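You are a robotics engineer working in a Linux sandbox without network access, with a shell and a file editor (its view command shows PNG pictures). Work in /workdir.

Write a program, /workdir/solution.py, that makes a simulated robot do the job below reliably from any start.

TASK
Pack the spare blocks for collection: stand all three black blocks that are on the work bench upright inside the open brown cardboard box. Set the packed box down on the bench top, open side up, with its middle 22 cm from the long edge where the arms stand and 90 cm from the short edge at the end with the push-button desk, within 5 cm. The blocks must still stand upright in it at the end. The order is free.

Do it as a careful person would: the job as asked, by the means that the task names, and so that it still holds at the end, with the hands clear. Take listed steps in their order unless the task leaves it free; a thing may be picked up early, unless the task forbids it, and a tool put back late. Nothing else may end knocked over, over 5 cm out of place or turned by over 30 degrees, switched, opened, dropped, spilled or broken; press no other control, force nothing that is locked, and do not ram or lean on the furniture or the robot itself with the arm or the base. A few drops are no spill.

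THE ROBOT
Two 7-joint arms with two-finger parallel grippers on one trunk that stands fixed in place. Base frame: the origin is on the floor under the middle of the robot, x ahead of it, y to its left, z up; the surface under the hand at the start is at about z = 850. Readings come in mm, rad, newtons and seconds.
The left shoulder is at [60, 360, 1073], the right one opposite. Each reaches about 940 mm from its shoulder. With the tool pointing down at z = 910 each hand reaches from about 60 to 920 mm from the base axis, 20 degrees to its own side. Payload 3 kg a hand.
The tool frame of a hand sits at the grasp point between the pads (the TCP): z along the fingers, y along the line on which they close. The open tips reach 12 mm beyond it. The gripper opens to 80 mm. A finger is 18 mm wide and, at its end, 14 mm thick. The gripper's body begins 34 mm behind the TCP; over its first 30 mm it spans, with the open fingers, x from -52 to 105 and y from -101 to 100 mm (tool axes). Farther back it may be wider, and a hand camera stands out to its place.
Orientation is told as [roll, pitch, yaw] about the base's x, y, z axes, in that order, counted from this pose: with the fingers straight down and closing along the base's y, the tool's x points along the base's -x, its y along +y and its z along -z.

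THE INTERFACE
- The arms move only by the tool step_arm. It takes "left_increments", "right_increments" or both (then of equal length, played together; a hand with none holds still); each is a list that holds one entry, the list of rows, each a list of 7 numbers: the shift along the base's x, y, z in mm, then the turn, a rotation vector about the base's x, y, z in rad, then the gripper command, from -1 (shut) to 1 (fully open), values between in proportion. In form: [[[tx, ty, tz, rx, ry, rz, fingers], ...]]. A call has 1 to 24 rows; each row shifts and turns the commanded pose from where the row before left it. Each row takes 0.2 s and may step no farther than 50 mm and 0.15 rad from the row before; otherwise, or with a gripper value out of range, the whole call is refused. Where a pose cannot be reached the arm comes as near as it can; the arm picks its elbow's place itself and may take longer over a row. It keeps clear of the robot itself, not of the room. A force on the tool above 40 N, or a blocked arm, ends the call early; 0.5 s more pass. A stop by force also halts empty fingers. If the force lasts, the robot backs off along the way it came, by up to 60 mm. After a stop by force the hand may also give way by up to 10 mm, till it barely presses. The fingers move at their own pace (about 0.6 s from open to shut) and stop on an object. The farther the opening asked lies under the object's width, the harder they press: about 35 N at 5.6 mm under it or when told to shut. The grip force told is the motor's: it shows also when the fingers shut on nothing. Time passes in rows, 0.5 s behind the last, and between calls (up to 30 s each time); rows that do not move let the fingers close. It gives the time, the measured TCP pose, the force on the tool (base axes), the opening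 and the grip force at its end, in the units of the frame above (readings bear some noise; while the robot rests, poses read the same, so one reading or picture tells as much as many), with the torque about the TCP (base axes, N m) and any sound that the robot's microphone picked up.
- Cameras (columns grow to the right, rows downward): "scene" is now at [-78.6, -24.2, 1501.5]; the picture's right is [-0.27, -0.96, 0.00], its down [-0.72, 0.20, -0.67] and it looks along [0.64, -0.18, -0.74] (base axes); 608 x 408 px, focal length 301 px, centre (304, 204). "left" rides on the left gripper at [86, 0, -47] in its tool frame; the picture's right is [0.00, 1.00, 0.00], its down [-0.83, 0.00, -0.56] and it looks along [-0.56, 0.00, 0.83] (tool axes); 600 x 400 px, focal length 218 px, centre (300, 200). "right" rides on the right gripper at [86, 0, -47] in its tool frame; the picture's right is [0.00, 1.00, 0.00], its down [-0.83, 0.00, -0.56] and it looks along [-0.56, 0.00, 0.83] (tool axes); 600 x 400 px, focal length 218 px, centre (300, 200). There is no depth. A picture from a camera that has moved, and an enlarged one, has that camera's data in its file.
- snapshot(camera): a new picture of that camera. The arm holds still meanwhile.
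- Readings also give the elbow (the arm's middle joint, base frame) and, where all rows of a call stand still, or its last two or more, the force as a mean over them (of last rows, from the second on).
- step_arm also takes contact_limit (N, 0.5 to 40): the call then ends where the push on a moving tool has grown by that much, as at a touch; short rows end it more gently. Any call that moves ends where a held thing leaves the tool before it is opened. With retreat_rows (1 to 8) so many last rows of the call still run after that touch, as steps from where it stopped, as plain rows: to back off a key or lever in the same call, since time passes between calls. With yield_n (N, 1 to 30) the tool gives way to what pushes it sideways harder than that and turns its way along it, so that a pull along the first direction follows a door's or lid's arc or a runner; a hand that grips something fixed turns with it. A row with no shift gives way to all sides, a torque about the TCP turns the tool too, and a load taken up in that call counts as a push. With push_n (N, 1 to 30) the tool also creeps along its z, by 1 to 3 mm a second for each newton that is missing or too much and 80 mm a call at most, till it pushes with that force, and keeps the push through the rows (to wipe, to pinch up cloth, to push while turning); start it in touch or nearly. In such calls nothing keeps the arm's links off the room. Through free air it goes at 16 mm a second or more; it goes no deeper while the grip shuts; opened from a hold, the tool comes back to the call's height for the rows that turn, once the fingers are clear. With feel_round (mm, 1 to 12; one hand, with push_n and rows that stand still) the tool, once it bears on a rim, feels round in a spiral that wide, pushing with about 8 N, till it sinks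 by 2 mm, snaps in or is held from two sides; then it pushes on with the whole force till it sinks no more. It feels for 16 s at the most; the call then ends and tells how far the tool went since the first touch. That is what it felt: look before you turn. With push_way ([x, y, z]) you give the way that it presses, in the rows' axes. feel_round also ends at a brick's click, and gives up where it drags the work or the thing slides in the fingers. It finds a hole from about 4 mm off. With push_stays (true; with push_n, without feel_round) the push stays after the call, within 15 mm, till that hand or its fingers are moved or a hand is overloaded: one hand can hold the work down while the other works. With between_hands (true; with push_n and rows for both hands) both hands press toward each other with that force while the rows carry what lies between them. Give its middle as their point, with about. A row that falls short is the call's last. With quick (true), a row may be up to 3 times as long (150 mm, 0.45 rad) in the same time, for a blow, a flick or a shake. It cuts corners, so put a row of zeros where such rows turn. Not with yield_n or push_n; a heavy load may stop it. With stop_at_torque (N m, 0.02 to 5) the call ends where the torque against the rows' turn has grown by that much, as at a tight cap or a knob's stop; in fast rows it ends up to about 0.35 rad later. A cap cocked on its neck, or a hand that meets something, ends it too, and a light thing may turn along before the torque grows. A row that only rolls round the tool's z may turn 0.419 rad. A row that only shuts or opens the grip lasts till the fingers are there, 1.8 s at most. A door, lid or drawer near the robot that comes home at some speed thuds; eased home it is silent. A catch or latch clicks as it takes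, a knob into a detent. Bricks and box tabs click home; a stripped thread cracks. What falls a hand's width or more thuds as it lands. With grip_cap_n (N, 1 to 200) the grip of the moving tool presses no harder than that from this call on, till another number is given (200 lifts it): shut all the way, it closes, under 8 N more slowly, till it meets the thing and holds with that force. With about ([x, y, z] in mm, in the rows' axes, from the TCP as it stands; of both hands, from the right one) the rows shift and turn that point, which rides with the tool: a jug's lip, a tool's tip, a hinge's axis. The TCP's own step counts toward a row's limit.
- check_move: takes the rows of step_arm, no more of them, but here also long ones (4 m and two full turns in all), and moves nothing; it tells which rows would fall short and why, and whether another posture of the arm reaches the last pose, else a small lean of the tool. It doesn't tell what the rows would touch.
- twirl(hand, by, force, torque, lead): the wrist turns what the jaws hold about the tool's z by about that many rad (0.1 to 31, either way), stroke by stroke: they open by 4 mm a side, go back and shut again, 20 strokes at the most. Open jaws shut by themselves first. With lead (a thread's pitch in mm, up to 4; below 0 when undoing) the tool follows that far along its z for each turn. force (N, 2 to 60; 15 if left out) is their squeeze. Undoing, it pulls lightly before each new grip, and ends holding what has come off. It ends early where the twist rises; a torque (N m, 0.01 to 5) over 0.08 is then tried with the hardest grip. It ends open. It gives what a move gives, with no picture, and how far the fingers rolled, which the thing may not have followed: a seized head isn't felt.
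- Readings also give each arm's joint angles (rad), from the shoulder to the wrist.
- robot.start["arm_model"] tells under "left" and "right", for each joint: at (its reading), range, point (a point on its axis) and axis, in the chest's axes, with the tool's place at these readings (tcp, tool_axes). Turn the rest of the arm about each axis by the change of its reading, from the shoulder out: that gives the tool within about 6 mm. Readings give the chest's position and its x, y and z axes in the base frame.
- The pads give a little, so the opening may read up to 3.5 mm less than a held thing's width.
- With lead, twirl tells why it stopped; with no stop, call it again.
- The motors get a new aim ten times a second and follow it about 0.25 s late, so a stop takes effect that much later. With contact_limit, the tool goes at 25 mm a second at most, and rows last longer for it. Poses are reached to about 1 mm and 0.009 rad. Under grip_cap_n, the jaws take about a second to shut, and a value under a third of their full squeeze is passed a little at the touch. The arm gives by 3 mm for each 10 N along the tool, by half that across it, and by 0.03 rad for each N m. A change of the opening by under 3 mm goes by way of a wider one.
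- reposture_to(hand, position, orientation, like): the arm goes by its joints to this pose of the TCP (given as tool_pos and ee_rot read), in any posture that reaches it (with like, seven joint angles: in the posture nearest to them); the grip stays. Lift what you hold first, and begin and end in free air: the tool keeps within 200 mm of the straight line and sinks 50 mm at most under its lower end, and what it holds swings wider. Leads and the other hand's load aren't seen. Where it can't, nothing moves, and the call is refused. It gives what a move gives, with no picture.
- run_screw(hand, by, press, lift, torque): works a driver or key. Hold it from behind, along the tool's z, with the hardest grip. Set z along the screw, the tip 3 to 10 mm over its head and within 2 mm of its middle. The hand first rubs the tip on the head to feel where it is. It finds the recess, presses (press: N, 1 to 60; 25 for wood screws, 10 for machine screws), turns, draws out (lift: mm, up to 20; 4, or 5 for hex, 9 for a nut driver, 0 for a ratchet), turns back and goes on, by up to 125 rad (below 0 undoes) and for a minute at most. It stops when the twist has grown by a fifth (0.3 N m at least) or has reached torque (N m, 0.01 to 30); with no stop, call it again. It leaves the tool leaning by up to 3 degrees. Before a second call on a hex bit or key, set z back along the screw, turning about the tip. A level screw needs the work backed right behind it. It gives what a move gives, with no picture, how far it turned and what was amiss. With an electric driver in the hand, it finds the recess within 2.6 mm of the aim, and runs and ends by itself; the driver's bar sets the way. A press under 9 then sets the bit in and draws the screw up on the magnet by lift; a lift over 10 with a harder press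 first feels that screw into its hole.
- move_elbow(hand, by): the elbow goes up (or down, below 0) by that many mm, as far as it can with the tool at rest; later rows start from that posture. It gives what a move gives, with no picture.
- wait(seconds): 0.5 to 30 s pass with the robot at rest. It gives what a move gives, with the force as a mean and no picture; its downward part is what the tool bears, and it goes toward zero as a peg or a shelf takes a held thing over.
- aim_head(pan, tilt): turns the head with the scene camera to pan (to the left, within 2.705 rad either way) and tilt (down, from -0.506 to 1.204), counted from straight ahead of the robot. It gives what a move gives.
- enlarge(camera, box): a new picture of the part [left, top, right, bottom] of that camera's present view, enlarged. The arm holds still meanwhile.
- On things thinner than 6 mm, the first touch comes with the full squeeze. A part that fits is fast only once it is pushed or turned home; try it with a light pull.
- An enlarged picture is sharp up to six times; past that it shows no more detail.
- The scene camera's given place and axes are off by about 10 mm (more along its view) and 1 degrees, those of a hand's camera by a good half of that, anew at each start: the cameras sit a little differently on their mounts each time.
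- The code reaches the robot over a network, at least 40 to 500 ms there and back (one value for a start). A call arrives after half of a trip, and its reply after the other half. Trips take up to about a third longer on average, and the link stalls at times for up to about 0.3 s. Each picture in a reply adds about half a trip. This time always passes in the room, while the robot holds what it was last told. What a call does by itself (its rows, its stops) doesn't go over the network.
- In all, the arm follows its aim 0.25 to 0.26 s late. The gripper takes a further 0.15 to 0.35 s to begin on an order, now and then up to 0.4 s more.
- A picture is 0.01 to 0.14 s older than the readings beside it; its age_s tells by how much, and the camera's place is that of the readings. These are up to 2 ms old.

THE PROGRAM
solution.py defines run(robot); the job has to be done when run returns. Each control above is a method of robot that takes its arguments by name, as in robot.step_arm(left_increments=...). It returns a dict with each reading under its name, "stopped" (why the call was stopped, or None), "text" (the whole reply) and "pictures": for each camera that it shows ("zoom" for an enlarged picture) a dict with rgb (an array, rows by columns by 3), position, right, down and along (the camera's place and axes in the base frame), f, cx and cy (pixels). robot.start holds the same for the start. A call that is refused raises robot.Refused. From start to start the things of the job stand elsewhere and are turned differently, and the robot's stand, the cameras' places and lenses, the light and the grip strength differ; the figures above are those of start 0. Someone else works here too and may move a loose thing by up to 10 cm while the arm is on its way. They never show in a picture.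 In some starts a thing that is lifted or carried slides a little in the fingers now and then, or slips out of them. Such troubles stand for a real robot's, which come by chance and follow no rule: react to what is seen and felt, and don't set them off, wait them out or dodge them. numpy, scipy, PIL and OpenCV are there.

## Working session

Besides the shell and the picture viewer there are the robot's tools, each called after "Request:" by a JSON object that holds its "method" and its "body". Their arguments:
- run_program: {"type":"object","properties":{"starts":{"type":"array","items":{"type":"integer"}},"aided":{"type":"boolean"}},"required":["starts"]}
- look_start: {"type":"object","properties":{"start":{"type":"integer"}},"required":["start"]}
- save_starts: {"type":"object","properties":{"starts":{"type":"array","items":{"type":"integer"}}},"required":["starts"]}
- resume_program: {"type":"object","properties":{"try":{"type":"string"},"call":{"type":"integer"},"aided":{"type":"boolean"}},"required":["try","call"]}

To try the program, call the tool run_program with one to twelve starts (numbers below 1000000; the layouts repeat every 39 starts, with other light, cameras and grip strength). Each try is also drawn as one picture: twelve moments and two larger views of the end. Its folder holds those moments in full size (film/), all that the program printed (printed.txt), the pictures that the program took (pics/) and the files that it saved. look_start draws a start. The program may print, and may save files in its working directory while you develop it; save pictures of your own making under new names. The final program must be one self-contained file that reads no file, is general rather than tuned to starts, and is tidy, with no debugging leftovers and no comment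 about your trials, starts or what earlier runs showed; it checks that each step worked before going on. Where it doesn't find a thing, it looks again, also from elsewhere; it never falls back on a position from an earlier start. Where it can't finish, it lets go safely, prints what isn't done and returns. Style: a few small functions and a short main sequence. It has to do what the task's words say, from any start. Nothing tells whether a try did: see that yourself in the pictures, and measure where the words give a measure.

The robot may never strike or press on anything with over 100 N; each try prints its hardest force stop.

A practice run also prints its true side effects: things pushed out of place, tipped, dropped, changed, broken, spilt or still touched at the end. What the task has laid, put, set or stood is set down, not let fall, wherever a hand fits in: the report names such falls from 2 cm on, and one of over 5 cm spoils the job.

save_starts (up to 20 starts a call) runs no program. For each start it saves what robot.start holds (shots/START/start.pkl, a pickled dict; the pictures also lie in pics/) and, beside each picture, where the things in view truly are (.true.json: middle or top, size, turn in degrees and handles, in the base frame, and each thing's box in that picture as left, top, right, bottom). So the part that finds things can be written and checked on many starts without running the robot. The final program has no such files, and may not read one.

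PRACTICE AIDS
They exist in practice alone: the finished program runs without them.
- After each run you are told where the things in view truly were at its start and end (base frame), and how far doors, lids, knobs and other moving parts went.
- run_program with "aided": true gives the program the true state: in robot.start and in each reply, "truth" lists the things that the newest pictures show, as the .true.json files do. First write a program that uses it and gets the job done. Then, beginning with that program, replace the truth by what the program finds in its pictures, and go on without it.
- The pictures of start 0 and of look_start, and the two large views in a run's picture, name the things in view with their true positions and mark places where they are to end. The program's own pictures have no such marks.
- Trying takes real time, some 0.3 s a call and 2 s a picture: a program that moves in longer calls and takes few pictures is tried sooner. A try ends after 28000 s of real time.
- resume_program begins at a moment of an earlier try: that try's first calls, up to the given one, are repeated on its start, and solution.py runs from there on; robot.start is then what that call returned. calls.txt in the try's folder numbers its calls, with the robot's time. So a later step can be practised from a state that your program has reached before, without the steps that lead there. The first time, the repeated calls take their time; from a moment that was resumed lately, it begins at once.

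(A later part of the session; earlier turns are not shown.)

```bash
        layers = [(view, mask * ~view.paint(thing.outline())) for view, mask in layers]
    return layers


def box_layers(views):
    return [(view, view.brown) for view in views]


def block_layers(views, box, boxed):
    """The dark masks for blocks in the box, or else around it. Pixels that refute a block count double."""
    layers = []
    for view in views:
        mouth = view.paint(box.place(corners((-152, 152), (-112, 112), (RIM - BENCH,))))
        hidden = ~mouth if boxed else mouth | view.paint(box.outline()) & (view.dark < 0)
        layers.append((view, np.minimum(view.dark, 2 * view.dark) * ~hidden))
    return layers


def find_box(views, corner):
    seeds = corners(corner[0] + np.arange(100, 720, 40), np.arange(-600, 600, 40), (BENCH + 90,))
    box = search(box_layers(views), ['box'], seeds, BENCH)
    if box and match(box_layers(views), box) > 0.35:
        return replace(box, yaw=QUARTER + wrap(box.yaw - QUARTER, np.pi))
    return None


def find_blocks(views, box, corner):
    """Up to three blocks, those in the box first."""
    found = []
    for foot in (BOX_FLOOR, BENCH):
        boxed = foot > BENCH
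        layers = block_layers(views, box, boxed)
        seeds = corners(corner[0] + np.arange(10, 700, 12), np.arange(corner[1], 900, 12), (foot + 25,))
        seeds = seeds[(abs(box.local(seeds)) < INNER).all(axis=1) == boxed]
        blocks = []
        while len(blocks) < 3:
            block = search(without(layers, blocks), STANCES, seeds, foot)
            if not block or match(layers, block) < 0.45 or match(without(layers, blocks), block) < 0.2:
                break
            blocks.append(block)
        for i in 2 * list(range(len(blocks))):
            near = seeds[np.linalg.norm(seeds[:, :2] - blocks[i].xy, axis=1) < 30]
            rest = without(layers, blocks[:i] + blocks[i + 1:])
            other = search(rest, STANCES, near, foot) or blocks[i]
            blocks[i] = max(other, fit(rest, blocks[i]), key=lambda block: cover(rest, block))
        found += [(match(layers, block), block) for block in blocks]
    return [top_end_first(views, block) for _, block in sorted(found, key=lambda pair: -pair[0])[:3]]


def top_end_first(views, block):
    """Point a lying block's x to its top end; the white lettering is at its foot."""
    def lettering(guess):
        total, middle = 0, [0, 0, guess.extent[2] / 2]
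        for view, face in itertools.product(views, (1, -1)):
            label = guess.place((LABEL * [1, face, 1])[:, STANCES[guess.kind]] + middle)
            normal = guess.place(np.array([[0, face, 0], [0, 0, 0]])[:, STANCES[guess.kind]])
            if (view.eye - label[0]) @ (normal[0] - normal[1]) > 0:
                strokes = cv2.morphologyEx(view.light, cv2.MORPH_TOPHAT, np.ones((9, 9)))
                total += strokes[view.paint(label)].sum()
        return total

    return block if block.kind == 'upright' else max(block, replace(block, yaw=block.yaw + np.pi), key=lettering)


# ---------------------------------------------------------------- the robot

class Bot:
    """The two arms and their cameras."""

    def __init__(self, robot):
        self.robot, self.state = robot, robot.start
        self.aim = {hand: self.pose(hand) for hand in SIDE}
        self.opening = dict.fromkeys(SIDE, OPEN)
        self.holding = []
        self.white, self.shift, self.corner = {}, {}, None

    def pose(self, hand):
        position, (roll, pitch, yaw) = self.state[hand + '_tool_pos'], self.state[hand + '_ee_rot']
        return hand_pose(hand, position, position[2], yaw, pitch) + [0, 0, 0, roll, 0, 0]

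    def width(self, hand):
        return self.state[hand + '_gripper_width']

    def rows(self, hand, poses):
        poses = np.vstack([self.aim[hand], poses])
        turns = Rotation.from_euler('xyz', poses[:, 3:])
        rows = np.c_[np.diff(poses[:, :3], axis=0), (turns[1:] * turns[:-1].inv()).as_rotvec(),
                     np.full(len(poses) - 1, self.opening[hand] / 40 - 1)]
        return {hand + '_increments': [rows.tolist()]}

    def can_reach(self, hand, path):
        path = np.vstack([self.aim[hand], path])
        poses = np.vstack([np.linspace(a, b, 24 // len(path) + 1)[1:] for a, b in zip(path, path[1:])])
        return not self.robot.check_move(**self.rows(hand, poses)).get(hand + ' hand would fall short')

    def play(self, paths, step=45, **options):
        """Send the hands through their waypoints together; True if the move was stopped."""
        paths = {hand: np.vstack([self.aim[hand], path]) for hand, path in paths.items()}
        legs = np.max([np.maximum(np.linalg.norm(np.diff(path[:, :3], axis=0), axis=1) / step,
                                  np.linalg.norm(np.diff(path[:, 3:], axis=0), axis=1) / 0.135)
                       for path in paths.values()], axis=0)
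        knots = np.r_[0, np.cumsum(legs + 1e-6)]
        pace = np.cumsum(np.r_[0.5, np.ones(int(knots[-1])), 0.5, 0])
        for times in np.split(pace / pace[-1] * knots[-1], range(24, len(pace), 24)):
            rows = {}
            for hand, path in paths.items():
                poses = np.array([np.interp(times, knots, values) for values in path.T]).T
                rows.update(self.rows(hand, poses))
                self.aim[hand] = poses[-1]
            self.state = self.robot.step_arm(**rows, **options)
            if self.state['stopped'] or 'push_n' in options:
                self.aim.update({hand: self.pose(hand) for hand in paths})
            if any(self.width(hand) < 4 or 'left the tool' in (self.state['stopped'] or '') for hand in self.holding):
                raise Slip('the load slipped')
            if self.state['stopped']:
                return True
        return False

    def drift(self, paths, step=45):
        """A move through free air that may fall short."""
        self.play(paths, step)
        self.aim.update({hand: self.pose(hand) for hand in paths})

    def move(self, paths, step=45):
        """A move that has to arrive."""
        stopped = self.play(paths, step)
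        errors = np.array([self.pose(hand) - self.aim[hand] for hand in paths])
        if stopped or np.any(abs(errors) > [8, 8, 8, 0.06, 0.06, 0.06]):
            self.aim.update({hand: self.pose(hand) for hand in paths})
            raise Setback('an arm did not arrive')

    def feel(self, poses, force=5):
        """Go slowly to the poses; True if a touch ended the move."""
        return self.play({hand: [pose] for hand, pose in poses.items()}, contact_limit=force)

    def go_above(self, poses):
        """Bring the hands over the poses at a safe height, and an idle hand out of the way."""
        self.move({hand: [at_height(poses[hand], TRAVEL) if hand in poses
                          else hand_pose(hand, (330, 550 * SIDE[hand]), 1250)] for hand in SIDE})

    def jaws(self, openings):
        self.opening.update({hand: min(opening, OPEN) for hand, opening in openings.items()})
        rows = {}
        for hand in openings:
            rows.update(self.rows(hand, [self.aim[hand]]))
        self.state = self.robot.step_arm(**rows)

    def grip(self, hand, width):
        self.jaws({hand: 0})
        if not -8 < self.width(hand) - width < 8:
            raise Setback('the grip missed')
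        self.holding.append(hand)

    def let_go(self, hands):
        """Open a little, draw straight up, and open fully."""
        self.holding = []
        self.jaws({hand: self.width(hand) + 10 for hand in hands})
        self.drift({hand: [at_height(self.aim[hand], self.aim[hand][2] + 35)] for hand in hands}, step=15)
        self.drift({hand: [at_height(self.aim[hand], max(TRAVEL, self.aim[hand][2]))] for hand in hands})
        self.jaws(dict.fromkeys(hands, OPEN))

    def withdraw(self):
        """Set down whatever is still held and take the hands clear."""
        loaded, self.holding = [hand for hand in self.holding if self.width(hand) > 4], []
        if loaded:
            self.feel({hand: at_height(self.aim[hand], BENCH + 15) for hand in loaded})
        low = [hand for hand in SIDE if self.aim[hand][2] < TRAVEL - 10 or self.opening[hand] < OPEN]
        if low:
            self.let_go(low)

    def picture(self, hand):
        return self.robot.snapshot(camera=hand)['pictures'][hand]

    def look(self, hand):
        view = View(self.picture(hand), self.white[hand], self.shift[hand])
        return view.discount(self.corner, self.pose(hand), self.width(hand))

    def spread(self, x, y, half, z, pitch):
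        """Hold the hands up on either side of (x, y)."""
        self.drift({hand: [hand_pose(hand, (x, y + side * half), z, 0, pitch)] for hand, side in SIDE.items()})

    def look_from(self, *viewpoint):
        self.spread(*viewpoint)
        return [self.look(hand) for hand in SIDE]


def calibrate(bot):
    """Learn each camera's colour and mounting, and where the bench's corner is."""
    pictures = {hand: [] for hand in SIDE}
    strip = lattice((380, 520), (-800, 800), (BENCH, BENCH))
    for count, (x, half) in enumerate(((380, 500), (420, 650), (400, 780), (330, 720), (480, 580), (360, 850))):
        bot.spread(x, 0, half, 1230, 0.3)
        for hand, taken in pictures.items():
            taken.append(bot.picture(hand))
        if count < 2:
            continue
        for hand, taken in pictures.items():
            colours = np.vstack([np.array([view.sample(channel, strip) for channel in np.moveaxis(view.colour, 2, 0)]).T
                                 for view in map(View, taken)])
            bot.white[hand] = np.median(colours[colours.any(axis=1)], axis=0)
            bot.shift[hand] = mount_shift(taken, bot.pose(hand), bot.white[hand])
        if all(shift is not None for shift in bot.shift.values()):
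            bot.corner = bench_corner([View(picture, bot.white['right'], bot.shift['right'])
                                       for picture in pictures['right'][1:]])
            if bot.corner is not None:
                return
    raise Lost('the corner of the bench was not found')


def survey(bot):
    """Find the box and the blocks, from more viewpoints as long as any is missing."""
    views, box, blocks = [], None, []
    for viewpoint in ((330, 0, 240, 1250, 0), (400, 0, 620, 1250, 0.2), (600, 0, 330, 1250, 0.3)):
        views += bot.look_from(*viewpoint)
        if not box:
            box = find_box(views, bot.corner)
            if not box:
                continue
            above = bot.look_from(min(box.x + 10, 660), box.y, 150, 1200, 0.2)
            box = fit(box_layers(above), box)
            views += above
        blocks = find_blocks(views, box, bot.corner)
        if len(blocks) == 3:
            break
    if not box:
        raise Lost('the box was not found')
    return Scene(box, blocks, bot.corner)


# ---------------------------------------------------------------- planning

@dataclass
class Scene:
    box: Thing
    blocks: list
    corner: np.ndarray

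    def others(self, block):
        return [other for other in self.blocks if other is not block]

    def clearance(self, points, block):
        """Least distance of the points from the bench, the box and all blocks but one."""
        return min(points[:, 2].min() - BENCH, *[thing.clearance(points) for thing in [self.box] + self.others(block)])

    def box_way(self, xy):
        """The box's poses on its way to xy, where it is turned along the bench."""
        shifts = [Thing('box', *point, self.box.yaw) for point in np.linspace(self.box.xy, xy, 6)]
        return shifts + [Thing('box', *xy, yaw) for yaw in np.linspace(self.box.yaw, QUARTER, 9)[1:]]

    def packing_way(self):
        """As box_way, to where the box is packed; only the box as it stands if that is near enough."""
        place = np.array([PACKING_X, self.corner[1] + FROM_CORNER[1]])
        ready = np.linalg.norm(self.box.xy - place) < 45 and abs(self.box.yaw - QUARTER) < 0.25
        return [self.box] if ready else self.box_way(place)

    def in_the_open(self, xy, way):
        """Whether a block here is clear of the bench's edge and of the box's way."""
        return xy[0] > self.corner[0] + 130 and way[-1].gap(xy) > 115 and min(box.gap(xy) for box in way) > 70

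    def free_spots(self, block, room):
        """Empty places on the front strip of the bench."""
        way = self.packing_way()
        spots = corners(self.corner[0] + np.array([150, 180, 210]), np.arange(self.corner[1] + 170, 760, 30), (0,))
        gaps = np.min([thing.gap(spots) for thing in way + self.others(block)], axis=0)
        return spots[gaps > room, :2]

    def slot_of(self, block):
        """The slot in which the block stands upright, if any."""
        return next((slot for slot in SLOTS if block.kind == 'upright' and block.boxed
                     and np.linalg.norm(self.box.at(*slot) - block.xy) < 28), None)


@dataclass(frozen=True)
class Grip:
    """How a hand holds a block: ahead of its middle, above its foot, turned and pitched."""
    hand: str
    ahead: float
    height: float
    turn: float
    pitch: float

    def on(self, block):
        yaw = block.yaw + self.turn
        xy = block.xy + spin(yaw) @ [self.ahead, 0]
        return hand_pose(self.hand, xy, block.foot + self.height, yaw, self.pitch)

    def width(self, block):
        return 2 * block.extent[round(self.turn / QUARTER + 1) % 2]


def shifting(block, targets):
    """Ways to move the block, as it is, to a target: (grip, grip at the target, target)."""
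    upright = block.kind == 'upright'
    turns = np.arange(0, 4, 1 if upright else 2) * QUARTER
    for hand, turn, pitch in itertools.product(SIDE, turns, (0, 0.35, -0.35)):
        depth = 14 if block.kind == 'flat' else 18 if pitch else 22
        for ahead in (0,) if upright or pitch else (0, 22, -22):
            grip = Grip(hand, ahead, block.extent[2] - depth, turn, pitch)
            yield from ((grip, grip, target) for target in targets)


def raising(block):
    """Ways to stand a lying block up where it is, by swinging the hand through a quarter turn."""
    rise, turn = (7, QUARTER) if block.kind == 'flat' else (20, 0)
    target = Thing('upright', block.x, block.y, block.yaw + turn)
    for hand in SIDE:
        yield (Grip(hand, 27, block.extent[2] / 2 + rise, 0, QUARTER / 2),
               Grip(hand, -rise, 75, -turn, -QUARTER / 2), target)


def packing(scene, block, stood):
    box = scene.box
    return shifting(block, [Thing('upright', *box.at(*slot), box.yaw + turn, BOX_FLOOR)
                            for slot in SLOTS if slot not in stood for turn in (QUARTER, -QUARTER)])


def parking(scene, block):
    """Ways to move a block to a free spot; a lying one is laid with its top end away from the box."""
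    if block.kind == 'upright':
        return shifting(block, [Thing('upright', *spot, yaw) for spot in scene.free_spots(block, 130)
                                for yaw in (0, np.pi)])
    return shifting(block, [Thing(block.kind, *spot, np.sign(spot[1] - scene.box.y) * np.pi / 3)
                            for spot in scene.free_spots(block, 230)])


def route(scene, block, start, end, margin):
    """The lowest path on which the hand and the block pass everything."""
    load = (block.place(lattice(*zip(block.extent * [-1, -1, 0], block.extent))) - start[:3]) @ tool_axes(start)
    points = np.vstack([hand_points(40), load])
    for lift in (20, 40, 125, 190):
        first, last = at_height(start, start[2] + lift), at_height(end, end[2] + lift)
        # The back of the bench holds other things, so a low load comes forward before it goes sideways.
        bend = np.r_[last[0], first[1:]] if lift < 100 and last[0] < first[0] - 30 else (first + last) / 2
        poses = np.vstack([np.linspace(first, bend, 10), np.linspace(bend, last, 14)])
        needed = min(margin, *[0.8 * scene.clearance(from_tool(pose, points), block) for pose in (first, last)])
        if all(scene.clearance(from_tool(pose, points), block) > needed for pose in poses):
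            break
    return [first, bend, last]


def plan(bot, scene, block, ways, shuffle):
    """The easiest of the ways that is clear and in reach, with its path; None if there is none."""
    def effort(grip):
        pose = grip.on(block)
        room = scene.clearance(from_tool(pose, hand_points(OPEN)), block)
        if room < 3:
            return np.inf
        return (strain(grip.hand, pose) + 600 * abs(grip.pitch) + 8 * grip.width(block) + 3 * abs(grip.ahead)
                + 60 * max(14 - room, 0) + shuffle * np.random.rand())

    efforts, ranked = {}, []
    for grip, last_grip, target in ways:
        if grip not in efforts:
            efforts[grip] = effort(grip), grip.on(block)
        cost, start = efforts[grip]
        if cost < np.inf:
            end = last_grip.on(target)
            cost += strain(grip.hand, end) + np.linalg.norm((end - start) * [1, 1, 0, 0, 0, 100])
            ranked.append((cost, grip, start, end, target))
    refused = []
    for cost, grip, start, end, target in sorted(ranked, key=lambda way: way[0]):
        if cost == np.inf or refused.count(grip) > 2:
            continue
        points = np.vstack([from_tool(end, hand_points(min(grip.width(block) + 10, OPEN))), target.outline() + [0, 0, 9]])
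        if scene.clearance(points, block) > 4:
            path = route(scene, block, start, end, 15)
            if bot.can_reach(grip.hand, [at_height(start, TRAVEL), start, *path, end, at_height(end, TRAVEL)]):
                return grip, path, end, target
            refused.append(grip)
    return None


def drag_plan(bot, scene, block):
    """Where a fingertip can press on a hemmed-in block and slide it to where it has more room."""
    if block.boxed:
        slides = [(200 * (1 - part), part * (scene.box.xy - block.xy)) for part in (1, 0.6, 0.3)]
    else:
        slides = []
        for length, angle in itertools.product((50, 100), np.arange(12) * np.pi / 6):
            slide = spin(angle) @ [length, 0]
            ahead = block.x + slide[0] - scene.corner[0]
            room = min(ahead, 180, *[thing.gap(block.xy + slide) for thing in [scene.box] + scene.others(block)])
            if slide[0] < 1 or ahead < 230:
                slides.append((-3 * room, slide))
        slides = sorted(slides, key=lambda pair: pair[0])[:4]
    presses = []
    for hand, (u, v, _), eighth, pitch, finger in itertools.product(
            SIDE, corners((-1, 0, 1), (-1, 0, 1), (0,)) * (block.extent - 9), range(8), (0, -0.3, -0.5), (0, 47, -47)):
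        yaw, opening = scene.box.yaw + eighth * np.pi / 4, OPEN if finger else 0
        start = hand_pose(hand, block.at(u, v) + spin(yaw) @ [0, finger], block.foot + block.extent[2] + 13, yaw, pitch)
        room = scene.clearance(from_tool(start, hand_points(opening)), block)
        cost = strain(hand, start) / 4 + np.hypot(u, v) + 100 * abs(pitch) + abs(finger) + 15 * max(10 - room, 0)
        if room > 3 and cost < np.inf:
            presses += [(cost + price, hand, opening, start, np.r_[slide, 0, 0, 0, 0]) for price, slide in slides]
    for _, hand, opening, start, slide in sorted(presses, key=lambda press: press[0]):
        if (scene.clearance(from_tool(start + slide, hand_points(opening)), block) > 3 and bot.can_reach(
                hand, [at_height(start, TRAVEL), start, start + slide, at_height(start + slide, TRAVEL)])):
            return hand, opening, start, slide
    return None


# ---------------------------------------------------------------- actions

def take(bot, scene, block, grip):
    """Go down to the block, looking again on the way, and grip it."""
    hand, others = grip.hand, scene.others(block)
    bot.go_above({hand: grip.on(block)})
    for z in (1050, block.foot + block.extent[2] + 32):
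        pose = at_height(grip.on(block), z)
        if bot.feel({hand: pose}) if z < 1050 else bot.move({hand: [pose]}):
            raise Setback('the hand met something')
        layers = without(block_layers([bot.look(hand)], scene.box, block.boxed), others)
        seen = fit(layers, block, inertia=1)
        if match(layers, seen) < 0.2 or np.linalg.norm(seen.xy - block.xy) > 20:
            raise Setback('the block has been moved')
        block = seen
    bot.move({hand: [at_height(grip.on(block), z)]}, step=10)
    if bot.feel({hand: grip.on(block)}):
        raise Setback('the hand met something')
    bot.grip(hand, grip.width(block))


def lower(bot, hand, pose, boxed):
    """Lower the held block by feel; True if it came to rest at the height of the pose."""
    slow = max(pose[2] + 25, ABOVE_RIM if boxed else 0)
    if bot.aim[hand][2] > slow:
        bot.move({hand: [at_height(pose, slow)]}, step=35)
    return bot.feel({hand: at_height(pose, pose[2] - 10)}, force=4) and bot.pose(hand)[2] < pose[2] + 22


def box_offset(bot, hand, box):
    """How far the box stands from where it was seen before."""
    return fit(box_layers([bot.look(hand)]), box, inertia=3).xy - box.xy


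def transfer(bot, scene, block, grip, path, end, target):
    """Carry a block to its target, or back to where it was if it cannot be set down there."""
    hand = grip.hand
    take(bot, scene, block, grip)
    start = bot.aim[hand]
    path = [at_height(start, path[0][2])] + path[1:]
    bot.move({hand: path}, step=40)
    offset = box_offset(bot, hand, scene.box) if target.boxed and not block.boxed else np.zeros(2)
    if np.linalg.norm(offset) > 12 or not lower(bot, hand, end, target.boxed):
        bot.move({hand: path[::-1]}, step=40)
        lower(bot, hand, start, block.boxed)
        bot.let_go([hand])
        raise Setback('the place for the block was not free')
    bot.let_go([hand])


def drag(bot, block, hand, opening, start, slide):
    """Press on a block with the fingertips and slide it along."""
    bot.go_above({hand: start})
    bot.jaws({hand: opening})
    touched = bot.feel({hand: at_height(start, block.foot + 35)})
    if not touched or bot.aim[hand][2] > block.foot + 135:
        raise Setback('the fingers did not land on the block')
    for shift in (0, slide):
        bot.play({hand: [bot.aim[hand] + shift]}, step=6, push_n=8, push_way=[0, 0, -1])
    bot.let_go([hand])


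def carry_box(bot, way, empty):
    """Carry the box along the way: by one long wall if it is empty, else by both short walls."""
    def poses(holds, box, z):
        return {hand: hand_pose(hand, box.at(u, v), z, box.yaw + turn) for hand, u, v, turn in holds}

    def effort(holds):
        return max(strain(*item) for box in way for item in poses(holds, box, 1040).items())

    options = [[('left', 157, 0, -QUARTER), ('right', -157, 0, -QUARTER)]]
    if empty:
        options = [[(hand, u, v, turn)] for hand, u, v, turn in itertools.product(SIDE, (0,), (117, -117), (0, np.pi))]
    holds = min(options, key=effort)
    hands = [hold[0] for hold in holds]
    bot.go_above(poses(holds, way[0], TRAVEL))
    seen = fit(box_layers([bot.look(hand) for hand in hands]), way[0], inertia=3)
    if np.linalg.norm(seen.xy - way[0].xy) > 20:
        raise Setback('the box has been moved')
    if bot.feel(poses(holds, way[0], 985)):
        raise Setback('a hand met the box')
    for hand in hands:
        bot.grip(hand, 14)
    steps = [poses(holds, box, 1012 if empty else 1000) for box in way]
    bot.move({hand: [steps[0][hand]] for hand in hands}, step=8)
    bot.move({hand: [step[hand] for step in steps[1:]] for hand in hands}, step=20)
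    bot.feel(poses(holds, way[-1], 978))
    bot.let_go(hands)


# ---------------------------------------------------------------- the job

def wishes(scene, stood):
    """The moves of blocks that would bring the job on, most useful first: (block, ways)."""
    way = scene.packing_way()
    inside = [block for block in scene.blocks if block.boxed]
    fallen = [block for block in inside if scene.slot_of(block) not in stood]
    outside = [block for block in scene.blocks if not block.boxed]
    stray = [block for block in outside if not scene.in_the_open(block.xy, way)]
    if fallen:
        yield from ((block, packing(scene, block, stood)) for block in fallen if block.kind == 'upright')
        yield from ((block, parking(scene, block)) for block in fallen)
        yield from ((block, parking(scene, block)) for block in inside if block not in fallen)
    elif len(way) > 1:
        yield from ((block, parking(scene, block)) for block in stray)
    elif outside:
        lying = [block for block in outside if block.kind != 'upright']
        yield from ((block, raising(block)) for block in lying if block not in stray)
        yield from ((block, parking(scene, block)) for block in lying or stray)
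        if not lying and not stray:
            yield from ((block, packing(scene, block, stood)) for block in outside)
            yield from ((block, parking(scene, block)) for block in outside + inside)


def move_a_block(bot, scene, stood, misses):
    """Make the first wished move that can be made, else drag a block free; False if none is wished."""
    wished = []
    for block, ways in wishes(scene, stood):
        wished.append(block)
        move = plan(bot, scene, block, ways, 300 * misses) if misses % 3 < 2 else None
        if move:
            stood.discard(scene.slot_of(block))
            transfer(bot, scene, block, *move)
            stood.update({scene.slot_of(move[-1])} - {None})
            return True
    for block in wished:
        press = drag_plan(bot, scene, block)
        if press:
            drag(bot, block, *press)
            return True
    if wished:
        raise Setback('no hand can get at a block')
    return False


def pack_and_deliver(bot):
    """Look and act until the packed box stands at its place; return the number of blocks in it."""
    goal = bot.corner + FROM_CORNER
    stood, delivered, misses = set(), False, 0
    for _ in range(60):
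        try:
            scene = survey(bot)
            stood &= {scene.slot_of(block) for block in scene.blocks}
            packed = len(stood) == len(scene.blocks) > 0
            if packed and delivered and np.linalg.norm(scene.box.xy - goal) < 20:
                return len(stood)
            delivered = False
            if packed:
                carry_box(bot, scene.box_way(goal), empty=False)
                delivered = True
            elif not scene.blocks:
                raise Lost('no block was found')
            elif not move_a_block(bot, scene, stood, misses):
                carry_box(bot, scene.packing_way(), empty=not any(block.boxed for block in scene.blocks))
            misses = 0
        except Setback as setback:
            print(f'Looking again: {setback}.')
            bot.withdraw()
            misses += not isinstance(setback, Slip)
            if misses > 8:
                break
    raise Lost('the blocks are not all packed, or the box is not at its place')


def run(robot):
    bot = Bot(robot)
    try:
        calibrate(bot)
        count = pack_and_deliver(bot)
        print('Done.' if count == 3 else f'Not done: only {count} of the three blocks were found and packed.')
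    except (Lost, robot.Refused) as reason:
        bot.withdraw()
        print(f'Not done: {reason}.')
EOF
cat > tail.py <<'EOF'


# ================================================================ practice harness
import pickle, time
np.set_printoptions(suppress=True, precision=1, linewidth=200)
Thing.__repr__ = lambda s: f'<{s.kind} {s.x:.0f} {s.y:.0f} {np.degrees(s.yaw):.0f}{" in" if s.boxed else ""}>'
Grip.__repr__ = lambda s: f'[{s.hand} a{s.ahead} h{s.height:.0f} t{np.degrees(s.turn):.0f} p{s.pitch:.2f}]'
DEV = dict(log=[], truth=[], bot=None)
_picture = Bot.picture
def picture(self, hand):
    r = self.robot.snapshot(camera=hand); p = r['pictures'][hand]; DEV['truth'] = r.get('truth', []); DEV['bot'] = self
    if 'truth' in r:
        DEV['log'].append(dict(cam=hand, pic=dict(p, rgb=cv2.imencode('.png', p['rgb'])[1]), truth=r['truth'], pose=self.pose(hand), width=self.width(hand), t=self.state['time_s'], tag=DEV.get('tag')))
    return p
Bot.picture = picture
def traced(name, show):
    f = globals()[name]
    def g(*a, **k):
        old = DEV.get('tag'); DEV['tag'] = name
        show(*a, **k)
        try: return f(*a, **k)
        finally: DEV['tag'] = old
    globals()[name] = g
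def now(): return f"{DEV['bot'].state['time_s']:.0f}s #{len(DEV['log'])}"
_survey = survey
def survey(bot):
    DEV['tag'] = 'survey'; n = len(DEV['log']); t0 = time.process_time(); scene = _survey(bot); T = {}
    for l in DEV['log'][n:]:
        for t in l['truth']:
            if t['name'] == 'black block': T[tuple(np.round(np.array(t['centre']) / 1))] = t
            if t['name'] == 'open cardboard box': T.setdefault('box', t)
            if t['name'] == 'ship carton': T['box'] = dict(t, centre=t['top'])
    out = []
    if 'box' in T:
        t = T.pop('box'); out.append(f"box {scene.box.xy - t['centre'][:2]} {np.degrees(wrap(scene.box.yaw - np.radians(t['yaw']), np.pi)):.1f}")
    for t in T.values():
        b = min(scene.blocks, key=lambda b: np.linalg.norm(b.xy - t['centre'][:2]), default=None)
        h = t['foot_top_z'][1] - t['foot_top_z'][0]
        kind = 'upright' if t['tilt'] < 4 else 'flat' if abs(t['tilt'] - 90) < 4 and h < 42 else 'on edge' if abs(t['tilt'] - 90) < 4 and abs(h - 72) < 4 else 'ODD'
        if b is None or np.linalg.norm(b.xy - t['centre'][:2]) > 8 or kind != b.kind or abs(b.foot - t['foot_top_z'][0]) > 3:
            out.append(f"WRONG {kind} {t['centre']} yaw {t['yaw']} tilt {t['tilt']} z {t['foot_top_z']}")
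        else: out.append(f"{b.xy - t['centre'][:2]} {np.degrees(wrap(b.yaw - np.radians(t['yaw']), QUARTER)):.0f}")
    print(now(), 'SURVEY', scene.box, scene.blocks, '|', '; '.join(out), f'cpu {time.process_time() - t0:.1f}')
    return scene
traced('transfer', lambda bot, scene, block, grip, path, end, target: print(now(), '  MOVE', block, grip, '->', target, 'lift', round(path[-1][2] - end[2])))
traced('drag', lambda bot, block, hand, opening, start, slide: print(now(), '  DRAG', block, hand, opening, start, slide[:2]))
traced('carry_box', lambda bot, way, empty: print(now(), '  BOX', way[0], way[-1], empty))
traced('take', lambda *a: None)
traced('box_offset', lambda *a: None)
_withdraw = Bot.withdraw
def withdraw(self):
    print(now(), '  at', [(self.pose(h), self.width(h)) for h in SIDE if self.pose(h)[2] < 1200], (self.state['stopped'] or '')[:90]); _withdraw(self)
Bot.withdraw = withdraw
_calibrate = calibrate
def calibrate(bot):
    DEV['tag'] = 'cal'; _calibrate(bot)
    be = [t for l in DEV['log'] for t in l['truth'] if t['name'] == 'work bench']
    print(now(), 'CAL', bot.shift, bot.white, bot.corner, 'goal error', be and bot.corner + FROM_CORNER - np.array(be[0]['top'][:2]) + 200)
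_run = run
def run(robot):
    try: _run(robot)
    finally:
        b = DEV['bot']; print(now(), 'END cpu', round(time.process_time())); print(' ' * 1500)
        if DEV['log']: pickle.dump(dict(log=DEV['log'], white=b.white, shift=b.shift, corner=b.corner), open('log.pkl', 'wb'))
EOF
cat core.py tail.py > solution.py && python3 -c "import solution" && wc core.py
```

```text
/dev/vda        252G  1.7G   80G   3% /
  853  4742 38777 core.py
```

```bash
cd /workdir; wc -l core.py tail.py; sed -n 1,430p core.py
```

```text
  853 core.py
   64 tail.py
  917 total
"""Stand three black blocks in the cardboard box and set the box down at its collection place.

The robot looks, does one thing, and looks again until the pictures show the job done.
Lengths are in mm, angles in rad. A hand pose is [x, y, z, roll, pitch, yaw] in the base frame.
"""
import itertools
from dataclasses import dataclass, replace

import cv2
import numpy as np
from scipy.optimize import minimize
from scipy.spatial.transform import Rotation

SIDE = {'left': 1, 'right': -1}
BENCH, BOX_FLOOR, RIM = 850, 856, 1010
BENCH_DEPTH = 800
FROM_CORNER = np.array([220, 900])           # the box's place, from the bench's front right corner
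PACKING_X = 580                              # both hands reach into the box this far ahead
SLOTS = ((0, 42), (35, -42), (-35, -42))     # places in the box that leave room for the hand
OPEN, TRAVEL, ABOVE_RIM = 80, 1080, 980      # full opening, safe TCP height, hand body just clear
QUARTER = np.pi / 2


class Setback(Exception):
    """A step did not work; the robot has to let go and look again."""


class Slip(Setback):
    """The held thing has left the fingers."""


class Lost(Exception):
    """Something that the job needs cannot be found or reached."""


# ---------------------------------------------------------------- shapes

def corners(xs, ys, zs):
    return np.array(list(itertools.product(xs, ys, zs)), float)


def lattice(*ranges):
    return corners(*[np.linspace(a, b, int(abs(b - a) / 20) + 2) for a, b in ranges])


def spin(angle):
    return np.array([[np.cos(angle), -np.sin(angle)], [np.sin(angle), np.cos(angle)]])


def wrap(angle, period=2 * np.pi):
    return (angle + period / 2) % period - period / 2


BLOCK = np.vstack([corners((-36, 36), (-18, 18), (-48, 42)), corners((-36, 36), (-12, 12), (48,))])
LABEL = corners((-18, 18), (18,), (-41, -24))
# Which of a block's axes lie along x, y and z. A lying block's top end points along its x.
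STANCES = {'upright': [0, 1, 2], 'flat': [2, 0, 1], 'on edge': [2, 1, 0]}
SHAPES = {kind: BLOCK[:, order] + [0, 0, BLOCK[:, order[2]].max()] for kind, order in STANCES.items()}
SHAPES['box'] = np.vstack([
    corners((-154, 154), (-114, 114), (0,)), corners((-158, 158), (-118, 118), (160,)),
    corners((-173, 173), (-112, 112), (60,)), corners((-152, 152), (-133, 133), (60,))])
INNER, OUTER = np.array([150, 110]), np.array([158, 118])    # half sizes of the box at its rim
PAD = np.vstack([corners((-8.9, 8.9), (40.2, 48.4), (-6.3, 7.5)), corners((-5, 5), (40.2, 48.4), (10.5,))])
FINGER = np.vstack([corners((-9, 9), (0, width), (z,))
                    for width, z in ((14, 12), (14, -6), (20, -20), (26, -34))])
HAND = np.vstack([
    lattice((-16, 16), (-101, 101), (-34, -100)), lattice((-30, 30), (-80, 80), (-34, -100)),
    lattice((-52, 105), (-18, 18), (-34, -80)), corners((-45, 0, 45), (-45, 0, 45), (-120, -150)),
    corners((-70, 0, 70), (-70, 0, 70), (-180, -220, -260))])


@dataclass(frozen=True)
class Thing:
    """The box, or a block in one of its stances."""
    kind: str
    x: float
    y: float
    yaw: float
    foot: float = BENCH

    @property
    def xy(self):
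        return np.array([self.x, self.y])

    @property
    def extent(self):
        """Half length, half width and height."""
        return SHAPES[self.kind].max(axis=0)

    @property
    def boxed(self):
        return self.foot > BENCH

    def at(self, u, v):
        return self.xy + spin(self.yaw) @ [u, v]

    def local(self, points):
        return (np.asarray(points)[..., :2] - self.xy) @ spin(self.yaw)

    def place(self, points):
        return np.c_[points[:, :2] @ spin(self.yaw).T + self.xy, points[:, 2] + self.foot]

    def outline(self):
        return self.place(SHAPES[self.kind])

    def gap(self, xy):
        """Distance from the footprint."""
        return np.linalg.norm(np.maximum(abs(self.local(xy)) - self.extent[:2], 0), axis=-1)

    def clearance(self, points):
        """Least distance of the points from the block, or from the box's walls and hanging flaps."""
        side = self.gap(points)
        if self.kind == 'box':
            local = abs(self.local(points))
            flare = np.clip(0.16 * (RIM - points[:, 2:]), 0, 16)
            side = np.linalg.norm(np.maximum(local - OUTER - flare, 0), axis=1)
            side = np.maximum(side, (INNER - local).min(axis=1))
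        return np.hypot(side, np.maximum(points[:, 2] - self.foot - self.extent[2], 0)).min()


# ---------------------------------------------------------------- hand poses

def tool_axes(pose):
    return Rotation.from_euler('xyz', pose[3:]).as_matrix() * [-1, 1, -1]


def from_tool(pose, points):
    return pose[:3] + points @ tool_axes(pose).T


def hand_points(opening):
    finger = FINGER + [0, opening / 2, 0]
    return np.vstack([HAND, finger, finger * [1, -1, 1]])


def wrist_middle(hand, xy):
    """The yaw at which the wrist is in the middle of its range."""
    return np.arctan2(xy[1] - 360 * SIDE[hand], xy[0] - 60) - SIDE[hand] * np.pi / 4


def hand_pose(hand, xy, z, yaw=0.0, pitch=0.0):
    middle = wrist_middle(hand, xy)
    return np.array([xy[0], xy[1], z, 0, pitch, middle + wrap(yaw - middle)])


def at_height(pose, z):
    return np.r_[pose[:2], z, pose[3:]]


def strain(hand, pose):
    """How awkward a pose is for the arm; infinite if it is out of reach."""
    span = np.linalg.norm(from_tool(pose, np.array([0, 0, -207])) - [60, 360 * SIDE[hand], 1073])
    twist = abs(pose[5] - wrist_middle(hand, pose))
    if not 250 < span < 780 or twist > 2.65:
        return np.inf
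    return (span - 500) ** 2 / 200 + 20 * twist ** 2


# ---------------------------------------------------------------- pictures

def ramp(value, middle, half):
    return np.clip((value - middle) / half, -1, 1)


def climb(score, start, steps):
    """The nearby maximum of score."""
    simplex = np.vstack([np.zeros(len(start)), np.eye(len(start))])
    for scale in (1, 0.3):
        best = minimize(lambda x: -score(start + x * steps * scale), simplex[0], method='Nelder-Mead',
                        options={'initial_simplex': simplex, 'xatol': 0.05, 'fatol': np.inf})
        start = start + best.x * steps * scale
    return start


class View:
    """A hand camera's picture. Its masks run from 1 (yes) through 0 (cannot tell) to -1 (no)."""

    def __init__(self, picture, white=(1, 1, 1), shift=(0, 0, 0)):
        self.axes = np.c_[picture['right'], picture['down'], picture['along']]
        self.eye = picture['position'] + self.axes @ shift
        self.focal, self.centre = picture['f'], np.array([picture['cx'], picture['cy']]) - 0.5
        self.colour = cv2.GaussianBlur(picture['rgb'].astype(np.float32), (0, 0), 0.7) / np.float32(white)
        self.light = self.colour.mean(axis=2)
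        red, green, blue = np.moveaxis(self.colour, 2, 0)
        warmth = red - blue
        hue = (red - green) / np.maximum(warmth, 0.05)
        self.dark = np.minimum(ramp(self.light, 0.3, -0.1), ramp(warmth, 0.09, -0.04))
        self.brown = np.minimum(ramp(warmth, 0.12, 0.06), ramp(abs(hue - 0.48), 0.17, -0.04))
        self.pale = np.minimum(ramp(self.light, 0.55, 0.1), ramp(warmth / (self.light + 0.01), 0.13, -0.05))

    def project(self, points):
        seen = (points - self.eye) @ self.axes
        return seen[:, :2] / np.maximum(seen[:, 2:], 5) * self.focal + self.centre

    def paint(self, points):
        """The pixels that the convex hull of the points covers."""
        hull = cv2.convexHull(np.round(16 * self.project(points)).astype(np.int32))
        return cv2.fillConvexPoly(np.zeros(self.light.shape, np.uint8), hull, 1, shift=4).view(bool)

    def sample(self, image, points):
        """The image's values at the points, 0 outside the picture."""
        pixels = np.round(self.project(points)).astype(int)[:, ::-1] + 1
        row, column = np.clip(pixels, 0, np.add(self.light.shape, 1)).T
        return np.pad(image, 1)[row, column]

    def discount(self, corner, pose, opening):
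        """Leave out the fingers, and the floor and machines beyond the bench."""
        bench = self.paint(corners((corner[0] + 4, corner[0] + BENCH_DEPTH), (corner[1], 1000), (BENCH,)))
        self.brown[bench & (self.dark > 0)] = 0
        finger = FINGER * [1.5, 1.4, 1.1] + [0, opening / 2 - 3, 0]
        for mask in (self.dark, self.brown):
            mask[~bench & (mask > 0)] = 0
            for part in (finger, finger * [1, -1, 1], corners((-50, 36), (-100, 100), (-32,))):
                mask[self.paint(from_tool(pose, part))] = 0
        return self


def mount_shift(pictures, pose, white):
    """How far the camera sits from its given place, told by the dark finger pads; None if unclear."""
    view = View(dict(pictures[-1], rgb=np.max([picture['rgb'] for picture in pictures], axis=0)), white)
    pads = [from_tool(pose, PAD * [1, side, 1]) for side in (1, -1)]
    dark = ramp(view.light / np.percentile(view.light[240:370, 110:490], 6), 1.6, -0.3)

    def covered(shift):
        return np.concatenate([dark[view.paint(pad - view.axes @ shift)] for pad in pads])

    shift = climb(lambda shift: covered(shift).sum(), max(corners(*[(-8, 0, 8)] * 3), key=lambda s: covered(s).sum()), 4)
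    return shift if covered(shift).mean() > 0.4 else None


def bench_corner(views):
    """The front right corner of the pale bench top; None if unclear."""
    xs, ys = np.arange(100, 480, 2.0), np.arange(-1250, -650, 2.0)
    pale = np.mean([view.sample(view.pale, corners(xs, ys, (BENCH,))) for view in views], axis=0)
    pale = pale.reshape(len(xs), len(ys))
    total = pale[::-1, ::-1].cumsum(axis=0).cumsum(axis=1)[::-1, ::-1]
    i, j = np.unravel_index(total.argmax(), total.shape)
    clear = i > 10 and j > 10 and max(pale[i - 10:i, j:].mean(), pale[i:, j - 10:j].mean()) < 0 < total[i, j]
    return np.array([xs[i], ys[j]]) if clear else None


# A layer is a view together with the mask in which a thing is sought.

def cover(layers, thing):
    outline = thing.outline()
    return sum(mask[view.paint(outline)].sum() for view, mask in layers)


def match(layers, thing):
    """How fully the thing's outline is filled in the two views that show it best."""
    filled = [mask[view.paint(thing.outline())] for view, mask in layers]
    return np.mean(sorted(pixels.sum() / max(len(pixels), 400) for pixels in filled)[-2:])


def fit(layers, guess, inertia=0.0):
    """Shift and turn the guess until its outline fits; inertia holds it where the views say nothing."""
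    start, scale = np.array([guess.x, guess.y, guess.yaw]), np.array([1, 1, guess.extent[0]])

    def score(x):
        return cover(layers, Thing(guess.kind, *x, guess.foot)) - inertia * np.sum(((x - start) * scale) ** 2)

    return Thing(guess.kind, *climb(score, start, 10 / scale), guess.foot)


def search(layers, kinds, seeds, foot):
    """The best fitting thing near any of the seed points; None if the masks show none."""
    votes = np.array([view.sample(mask, seeds) for view, mask in layers])
    seeds = seeds[(votes.max(axis=0) > 0.5) & (votes.min(axis=0) > -0.5)]
    if not len(seeds):
        return None
    seeds, yaws = seeds[::1 + len(seeds) // 60], np.arange(8) * np.pi / 8
    guesses = [max((Thing(kind, x, y, yaw, foot) for x, y, _ in seeds for yaw in yaws),
                   key=lambda thing: cover(layers, thing)) for kind in kinds]
    return max((fit(layers, guess) for guess in guesses), key=lambda thing: cover(layers, thing))


def without(layers, things):
    """The layers with the pixels that these things explain set aside."""
    for thing in things:
        layers = [(view, mask * ~view.paint(thing.outline())) for view, mask in layers]
    return layers


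def box_layers(views):
    return [(view, view.brown) for view in views]


def block_layers(views, box, boxed):
    """The dark masks for blocks in the box, or else around it. Pixels that refute a block count double."""
    layers = []
    for view in views:
        mouth = view.paint(box.place(corners((-152, 152), (-112, 112), (RIM - BENCH,))))
        hidden = ~mouth if boxed else mouth | view.paint(box.outline()) & (view.dark < 0)
        layers.append((view, np.minimum(view.dark, 2 * view.dark) * ~hidden))
    return layers


def find_box(views, corner):
    seeds = corners(corner[0] + np.arange(100, 720, 40), np.arange(-600, 600, 40), (BENCH + 90,))
    box = search(box_layers(views), ['box'], seeds, BENCH)
    if box and match(box_layers(views), box) > 0.35:
        return replace(box, yaw=QUARTER + wrap(box.yaw - QUARTER, np.pi))
    return None


def find_blocks(views, box, corner):
    """Up to three blocks, those in the box first."""
    found = []
    for foot in (BOX_FLOOR, BENCH):
        boxed = foot > BENCH
        layers = block_layers(views, box, boxed)
        seeds = corners(corner[0] + np.arange(10, 700, 12), np.arange(corner[1], 900, 12), (foot + 25,))
        seeds = seeds[(abs(box.local(seeds)) < INNER).all(axis=1) == boxed]
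        blocks = []
        while len(blocks) < 3:
            block = search(without(layers, blocks), STANCES, seeds, foot)
            if not block or match(layers, block) < 0.45 or match(without(layers, blocks), block) < 0.2:
                break
            blocks.append(block)
        for i in 2 * list(range(len(blocks))):
            near = seeds[np.linalg.norm(seeds[:, :2] - blocks[i].xy, axis=1) < 30]
            rest = without(layers, blocks[:i] + blocks[i + 1:])
            other = search(rest, STANCES, near, foot) or blocks[i]
            blocks[i] = max(other, fit(rest, blocks[i]), key=lambda block: cover(rest, block))
        found += [(match(layers, block), block) for block in blocks]
    return [top_end_first(views, block) for _, block in sorted(found, key=lambda pair: -pair[0])[:3]]


def top_end_first(views, block):
    """Point a lying block's x to its top end; the white lettering is at its foot."""
    def lettering(guess):
        total, middle = 0, [0, 0, guess.extent[2] / 2]
        for view, face in itertools.product(views, (1, -1)):
            label = guess.place((LABEL * [1, face, 1])[:, STANCES[guess.kind]] + middle)
            normal = guess.place(np.array([[0, face, 0], [0, 0, 0]])[:, STANCES[guess.kind]])
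            if (view.eye - label[0]) @ (normal[0] - normal[1]) > 0:
                strokes = cv2.morphologyEx(view.light, cv2.MORPH_TOPHAT, np.ones((9, 9)))
                total += strokes[view.paint(label)].sum()
        return total

    return block if block.kind == 'upright' else max(block, replace(block, yaw=block.yaw + np.pi), key=lettering)


# ---------------------------------------------------------------- the robot

class Bot:
    """The two arms and their cameras."""

    def __init__(self, robot):
        self.robot, self.state = robot, robot.start
        self.aim = {hand: self.pose(hand) for hand in SIDE}
        self.opening = dict.fromkeys(SIDE, OPEN)
        self.holding = []
        self.white, self.shift, self.corner = {}, {}, None

    def pose(self, hand):
        position, (roll, pitch, yaw) = self.state[hand + '_tool_pos'], self.state[hand + '_ee_rot']
        return hand_pose(hand, position, position[2], yaw, pitch) + [0, 0, 0, roll, 0, 0]

    def width(self, hand):
        return self.state[hand + '_gripper_width']

    def rows(self, hand, poses):
        poses = np.vstack([self.aim[hand], poses])
        turns = Rotation.from_euler('xyz', poses[:, 3:])
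        rows = np.c_[np.diff(poses[:, :3], axis=0), (turns[1:] * turns[:-1].inv()).as_rotvec(),
                     np.full(len(poses) - 1, self.opening[hand] / 40 - 1)]
        return {hand + '_increments': [rows.tolist()]}

    def can_reach(self, hand, path):
        path = np.vstack([self.aim[hand], path])
        poses = np.vstack([np.linspace(a, b, 24 // len(path) + 1)[1:] for a, b in zip(path, path[1:])])
        return not self.robot.check_move(**self.rows(hand, poses)).get(hand + ' hand would fall short')

    def play(self, paths, step=45, **options):
        """Send the hands through their waypoints together; True if the move was stopped."""
        paths = {hand: np.vstack([self.aim[hand], path]) for hand, path in paths.items()}
        legs = np.max([np.maximum(np.linalg.norm(np.diff(path[:, :3], axis=0), axis=1) / step,
                                  np.linalg.norm(np.diff(path[:, 3:], axis=0), axis=1) / 0.135)
                       for path in paths.values()], axis=0)
        knots = np.r_[0, np.cumsum(legs + 1e-6)]
        pace = np.cumsum(np.r_[0.5, np.ones(int(knots[-1])), 0.5, 0])
        for times in np.split(pace / pace[-1] * knots[-1], range(24, len(pace), 24)):
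            rows = {}
            for hand, path in paths.items():
                poses = np.array([np.interp(times, knots, values) for values in path.T]).T
                rows.update(self.rows(hand, poses))
                self.aim[hand] = poses[-1]
            self.state = self.robot.step_arm(**rows, **options)
            if self.state['stopped'] or 'push_n' in options:
                self.aim.update({hand: self.pose(hand) for hand in paths})
            if any(self.width(hand) < 4 or 'left the tool' in (self.state['stopped'] or '') for hand in self.holding):
                raise Slip('the load slipped')
            if self.state['stopped']:
                return True
        return False

    def drift(self, paths, step=45):
        """A move through free air that may fall short."""
        self.play(paths, step)
        self.aim.update({hand: self.pose(hand) for hand in paths})

    def move(self, paths, step=45):
        """A move that has to arrive."""
        stopped = self.play(paths, step)
        errors = np.array([self.pose(hand) - self.aim[hand] for hand in paths])
        if stopped or np.any(abs(errors) > [8, 8, 8, 0.06, 0.06, 0.06]):
            self.aim.update({hand: self.pose(hand) for hand in paths})
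            raise Setback('an arm did not arrive')

    def feel(self, poses, force=5):
        """Go slowly to the poses; True if a touch ended the move."""
        return self.play({hand: [pose] for hand, pose in poses.items()}, contact_limit=force)

    def go_above(self, poses):
        """Bring the hands over the poses at a safe height, and an idle hand out of the way."""
        self.move({hand: [at_height(poses[hand], TRAVEL) if hand in poses
                          else hand_pose(hand, (330, 550 * SIDE[hand]), 1250)] for hand in SIDE})

    def jaws(self, openings):
        self.opening.update({hand: min(opening, OPEN) for hand, opening in openings.items()})
        rows = {}
        for hand in openings:
            rows.update(self.rows(hand, [self.aim[hand]]))
        self.state = self.robot.step_arm(**rows)

    def grip(self, hand, width):
        self.jaws({hand: 0})
        if not -8 < self.width(hand) - width < 8:
            raise Setback('the grip missed')
```

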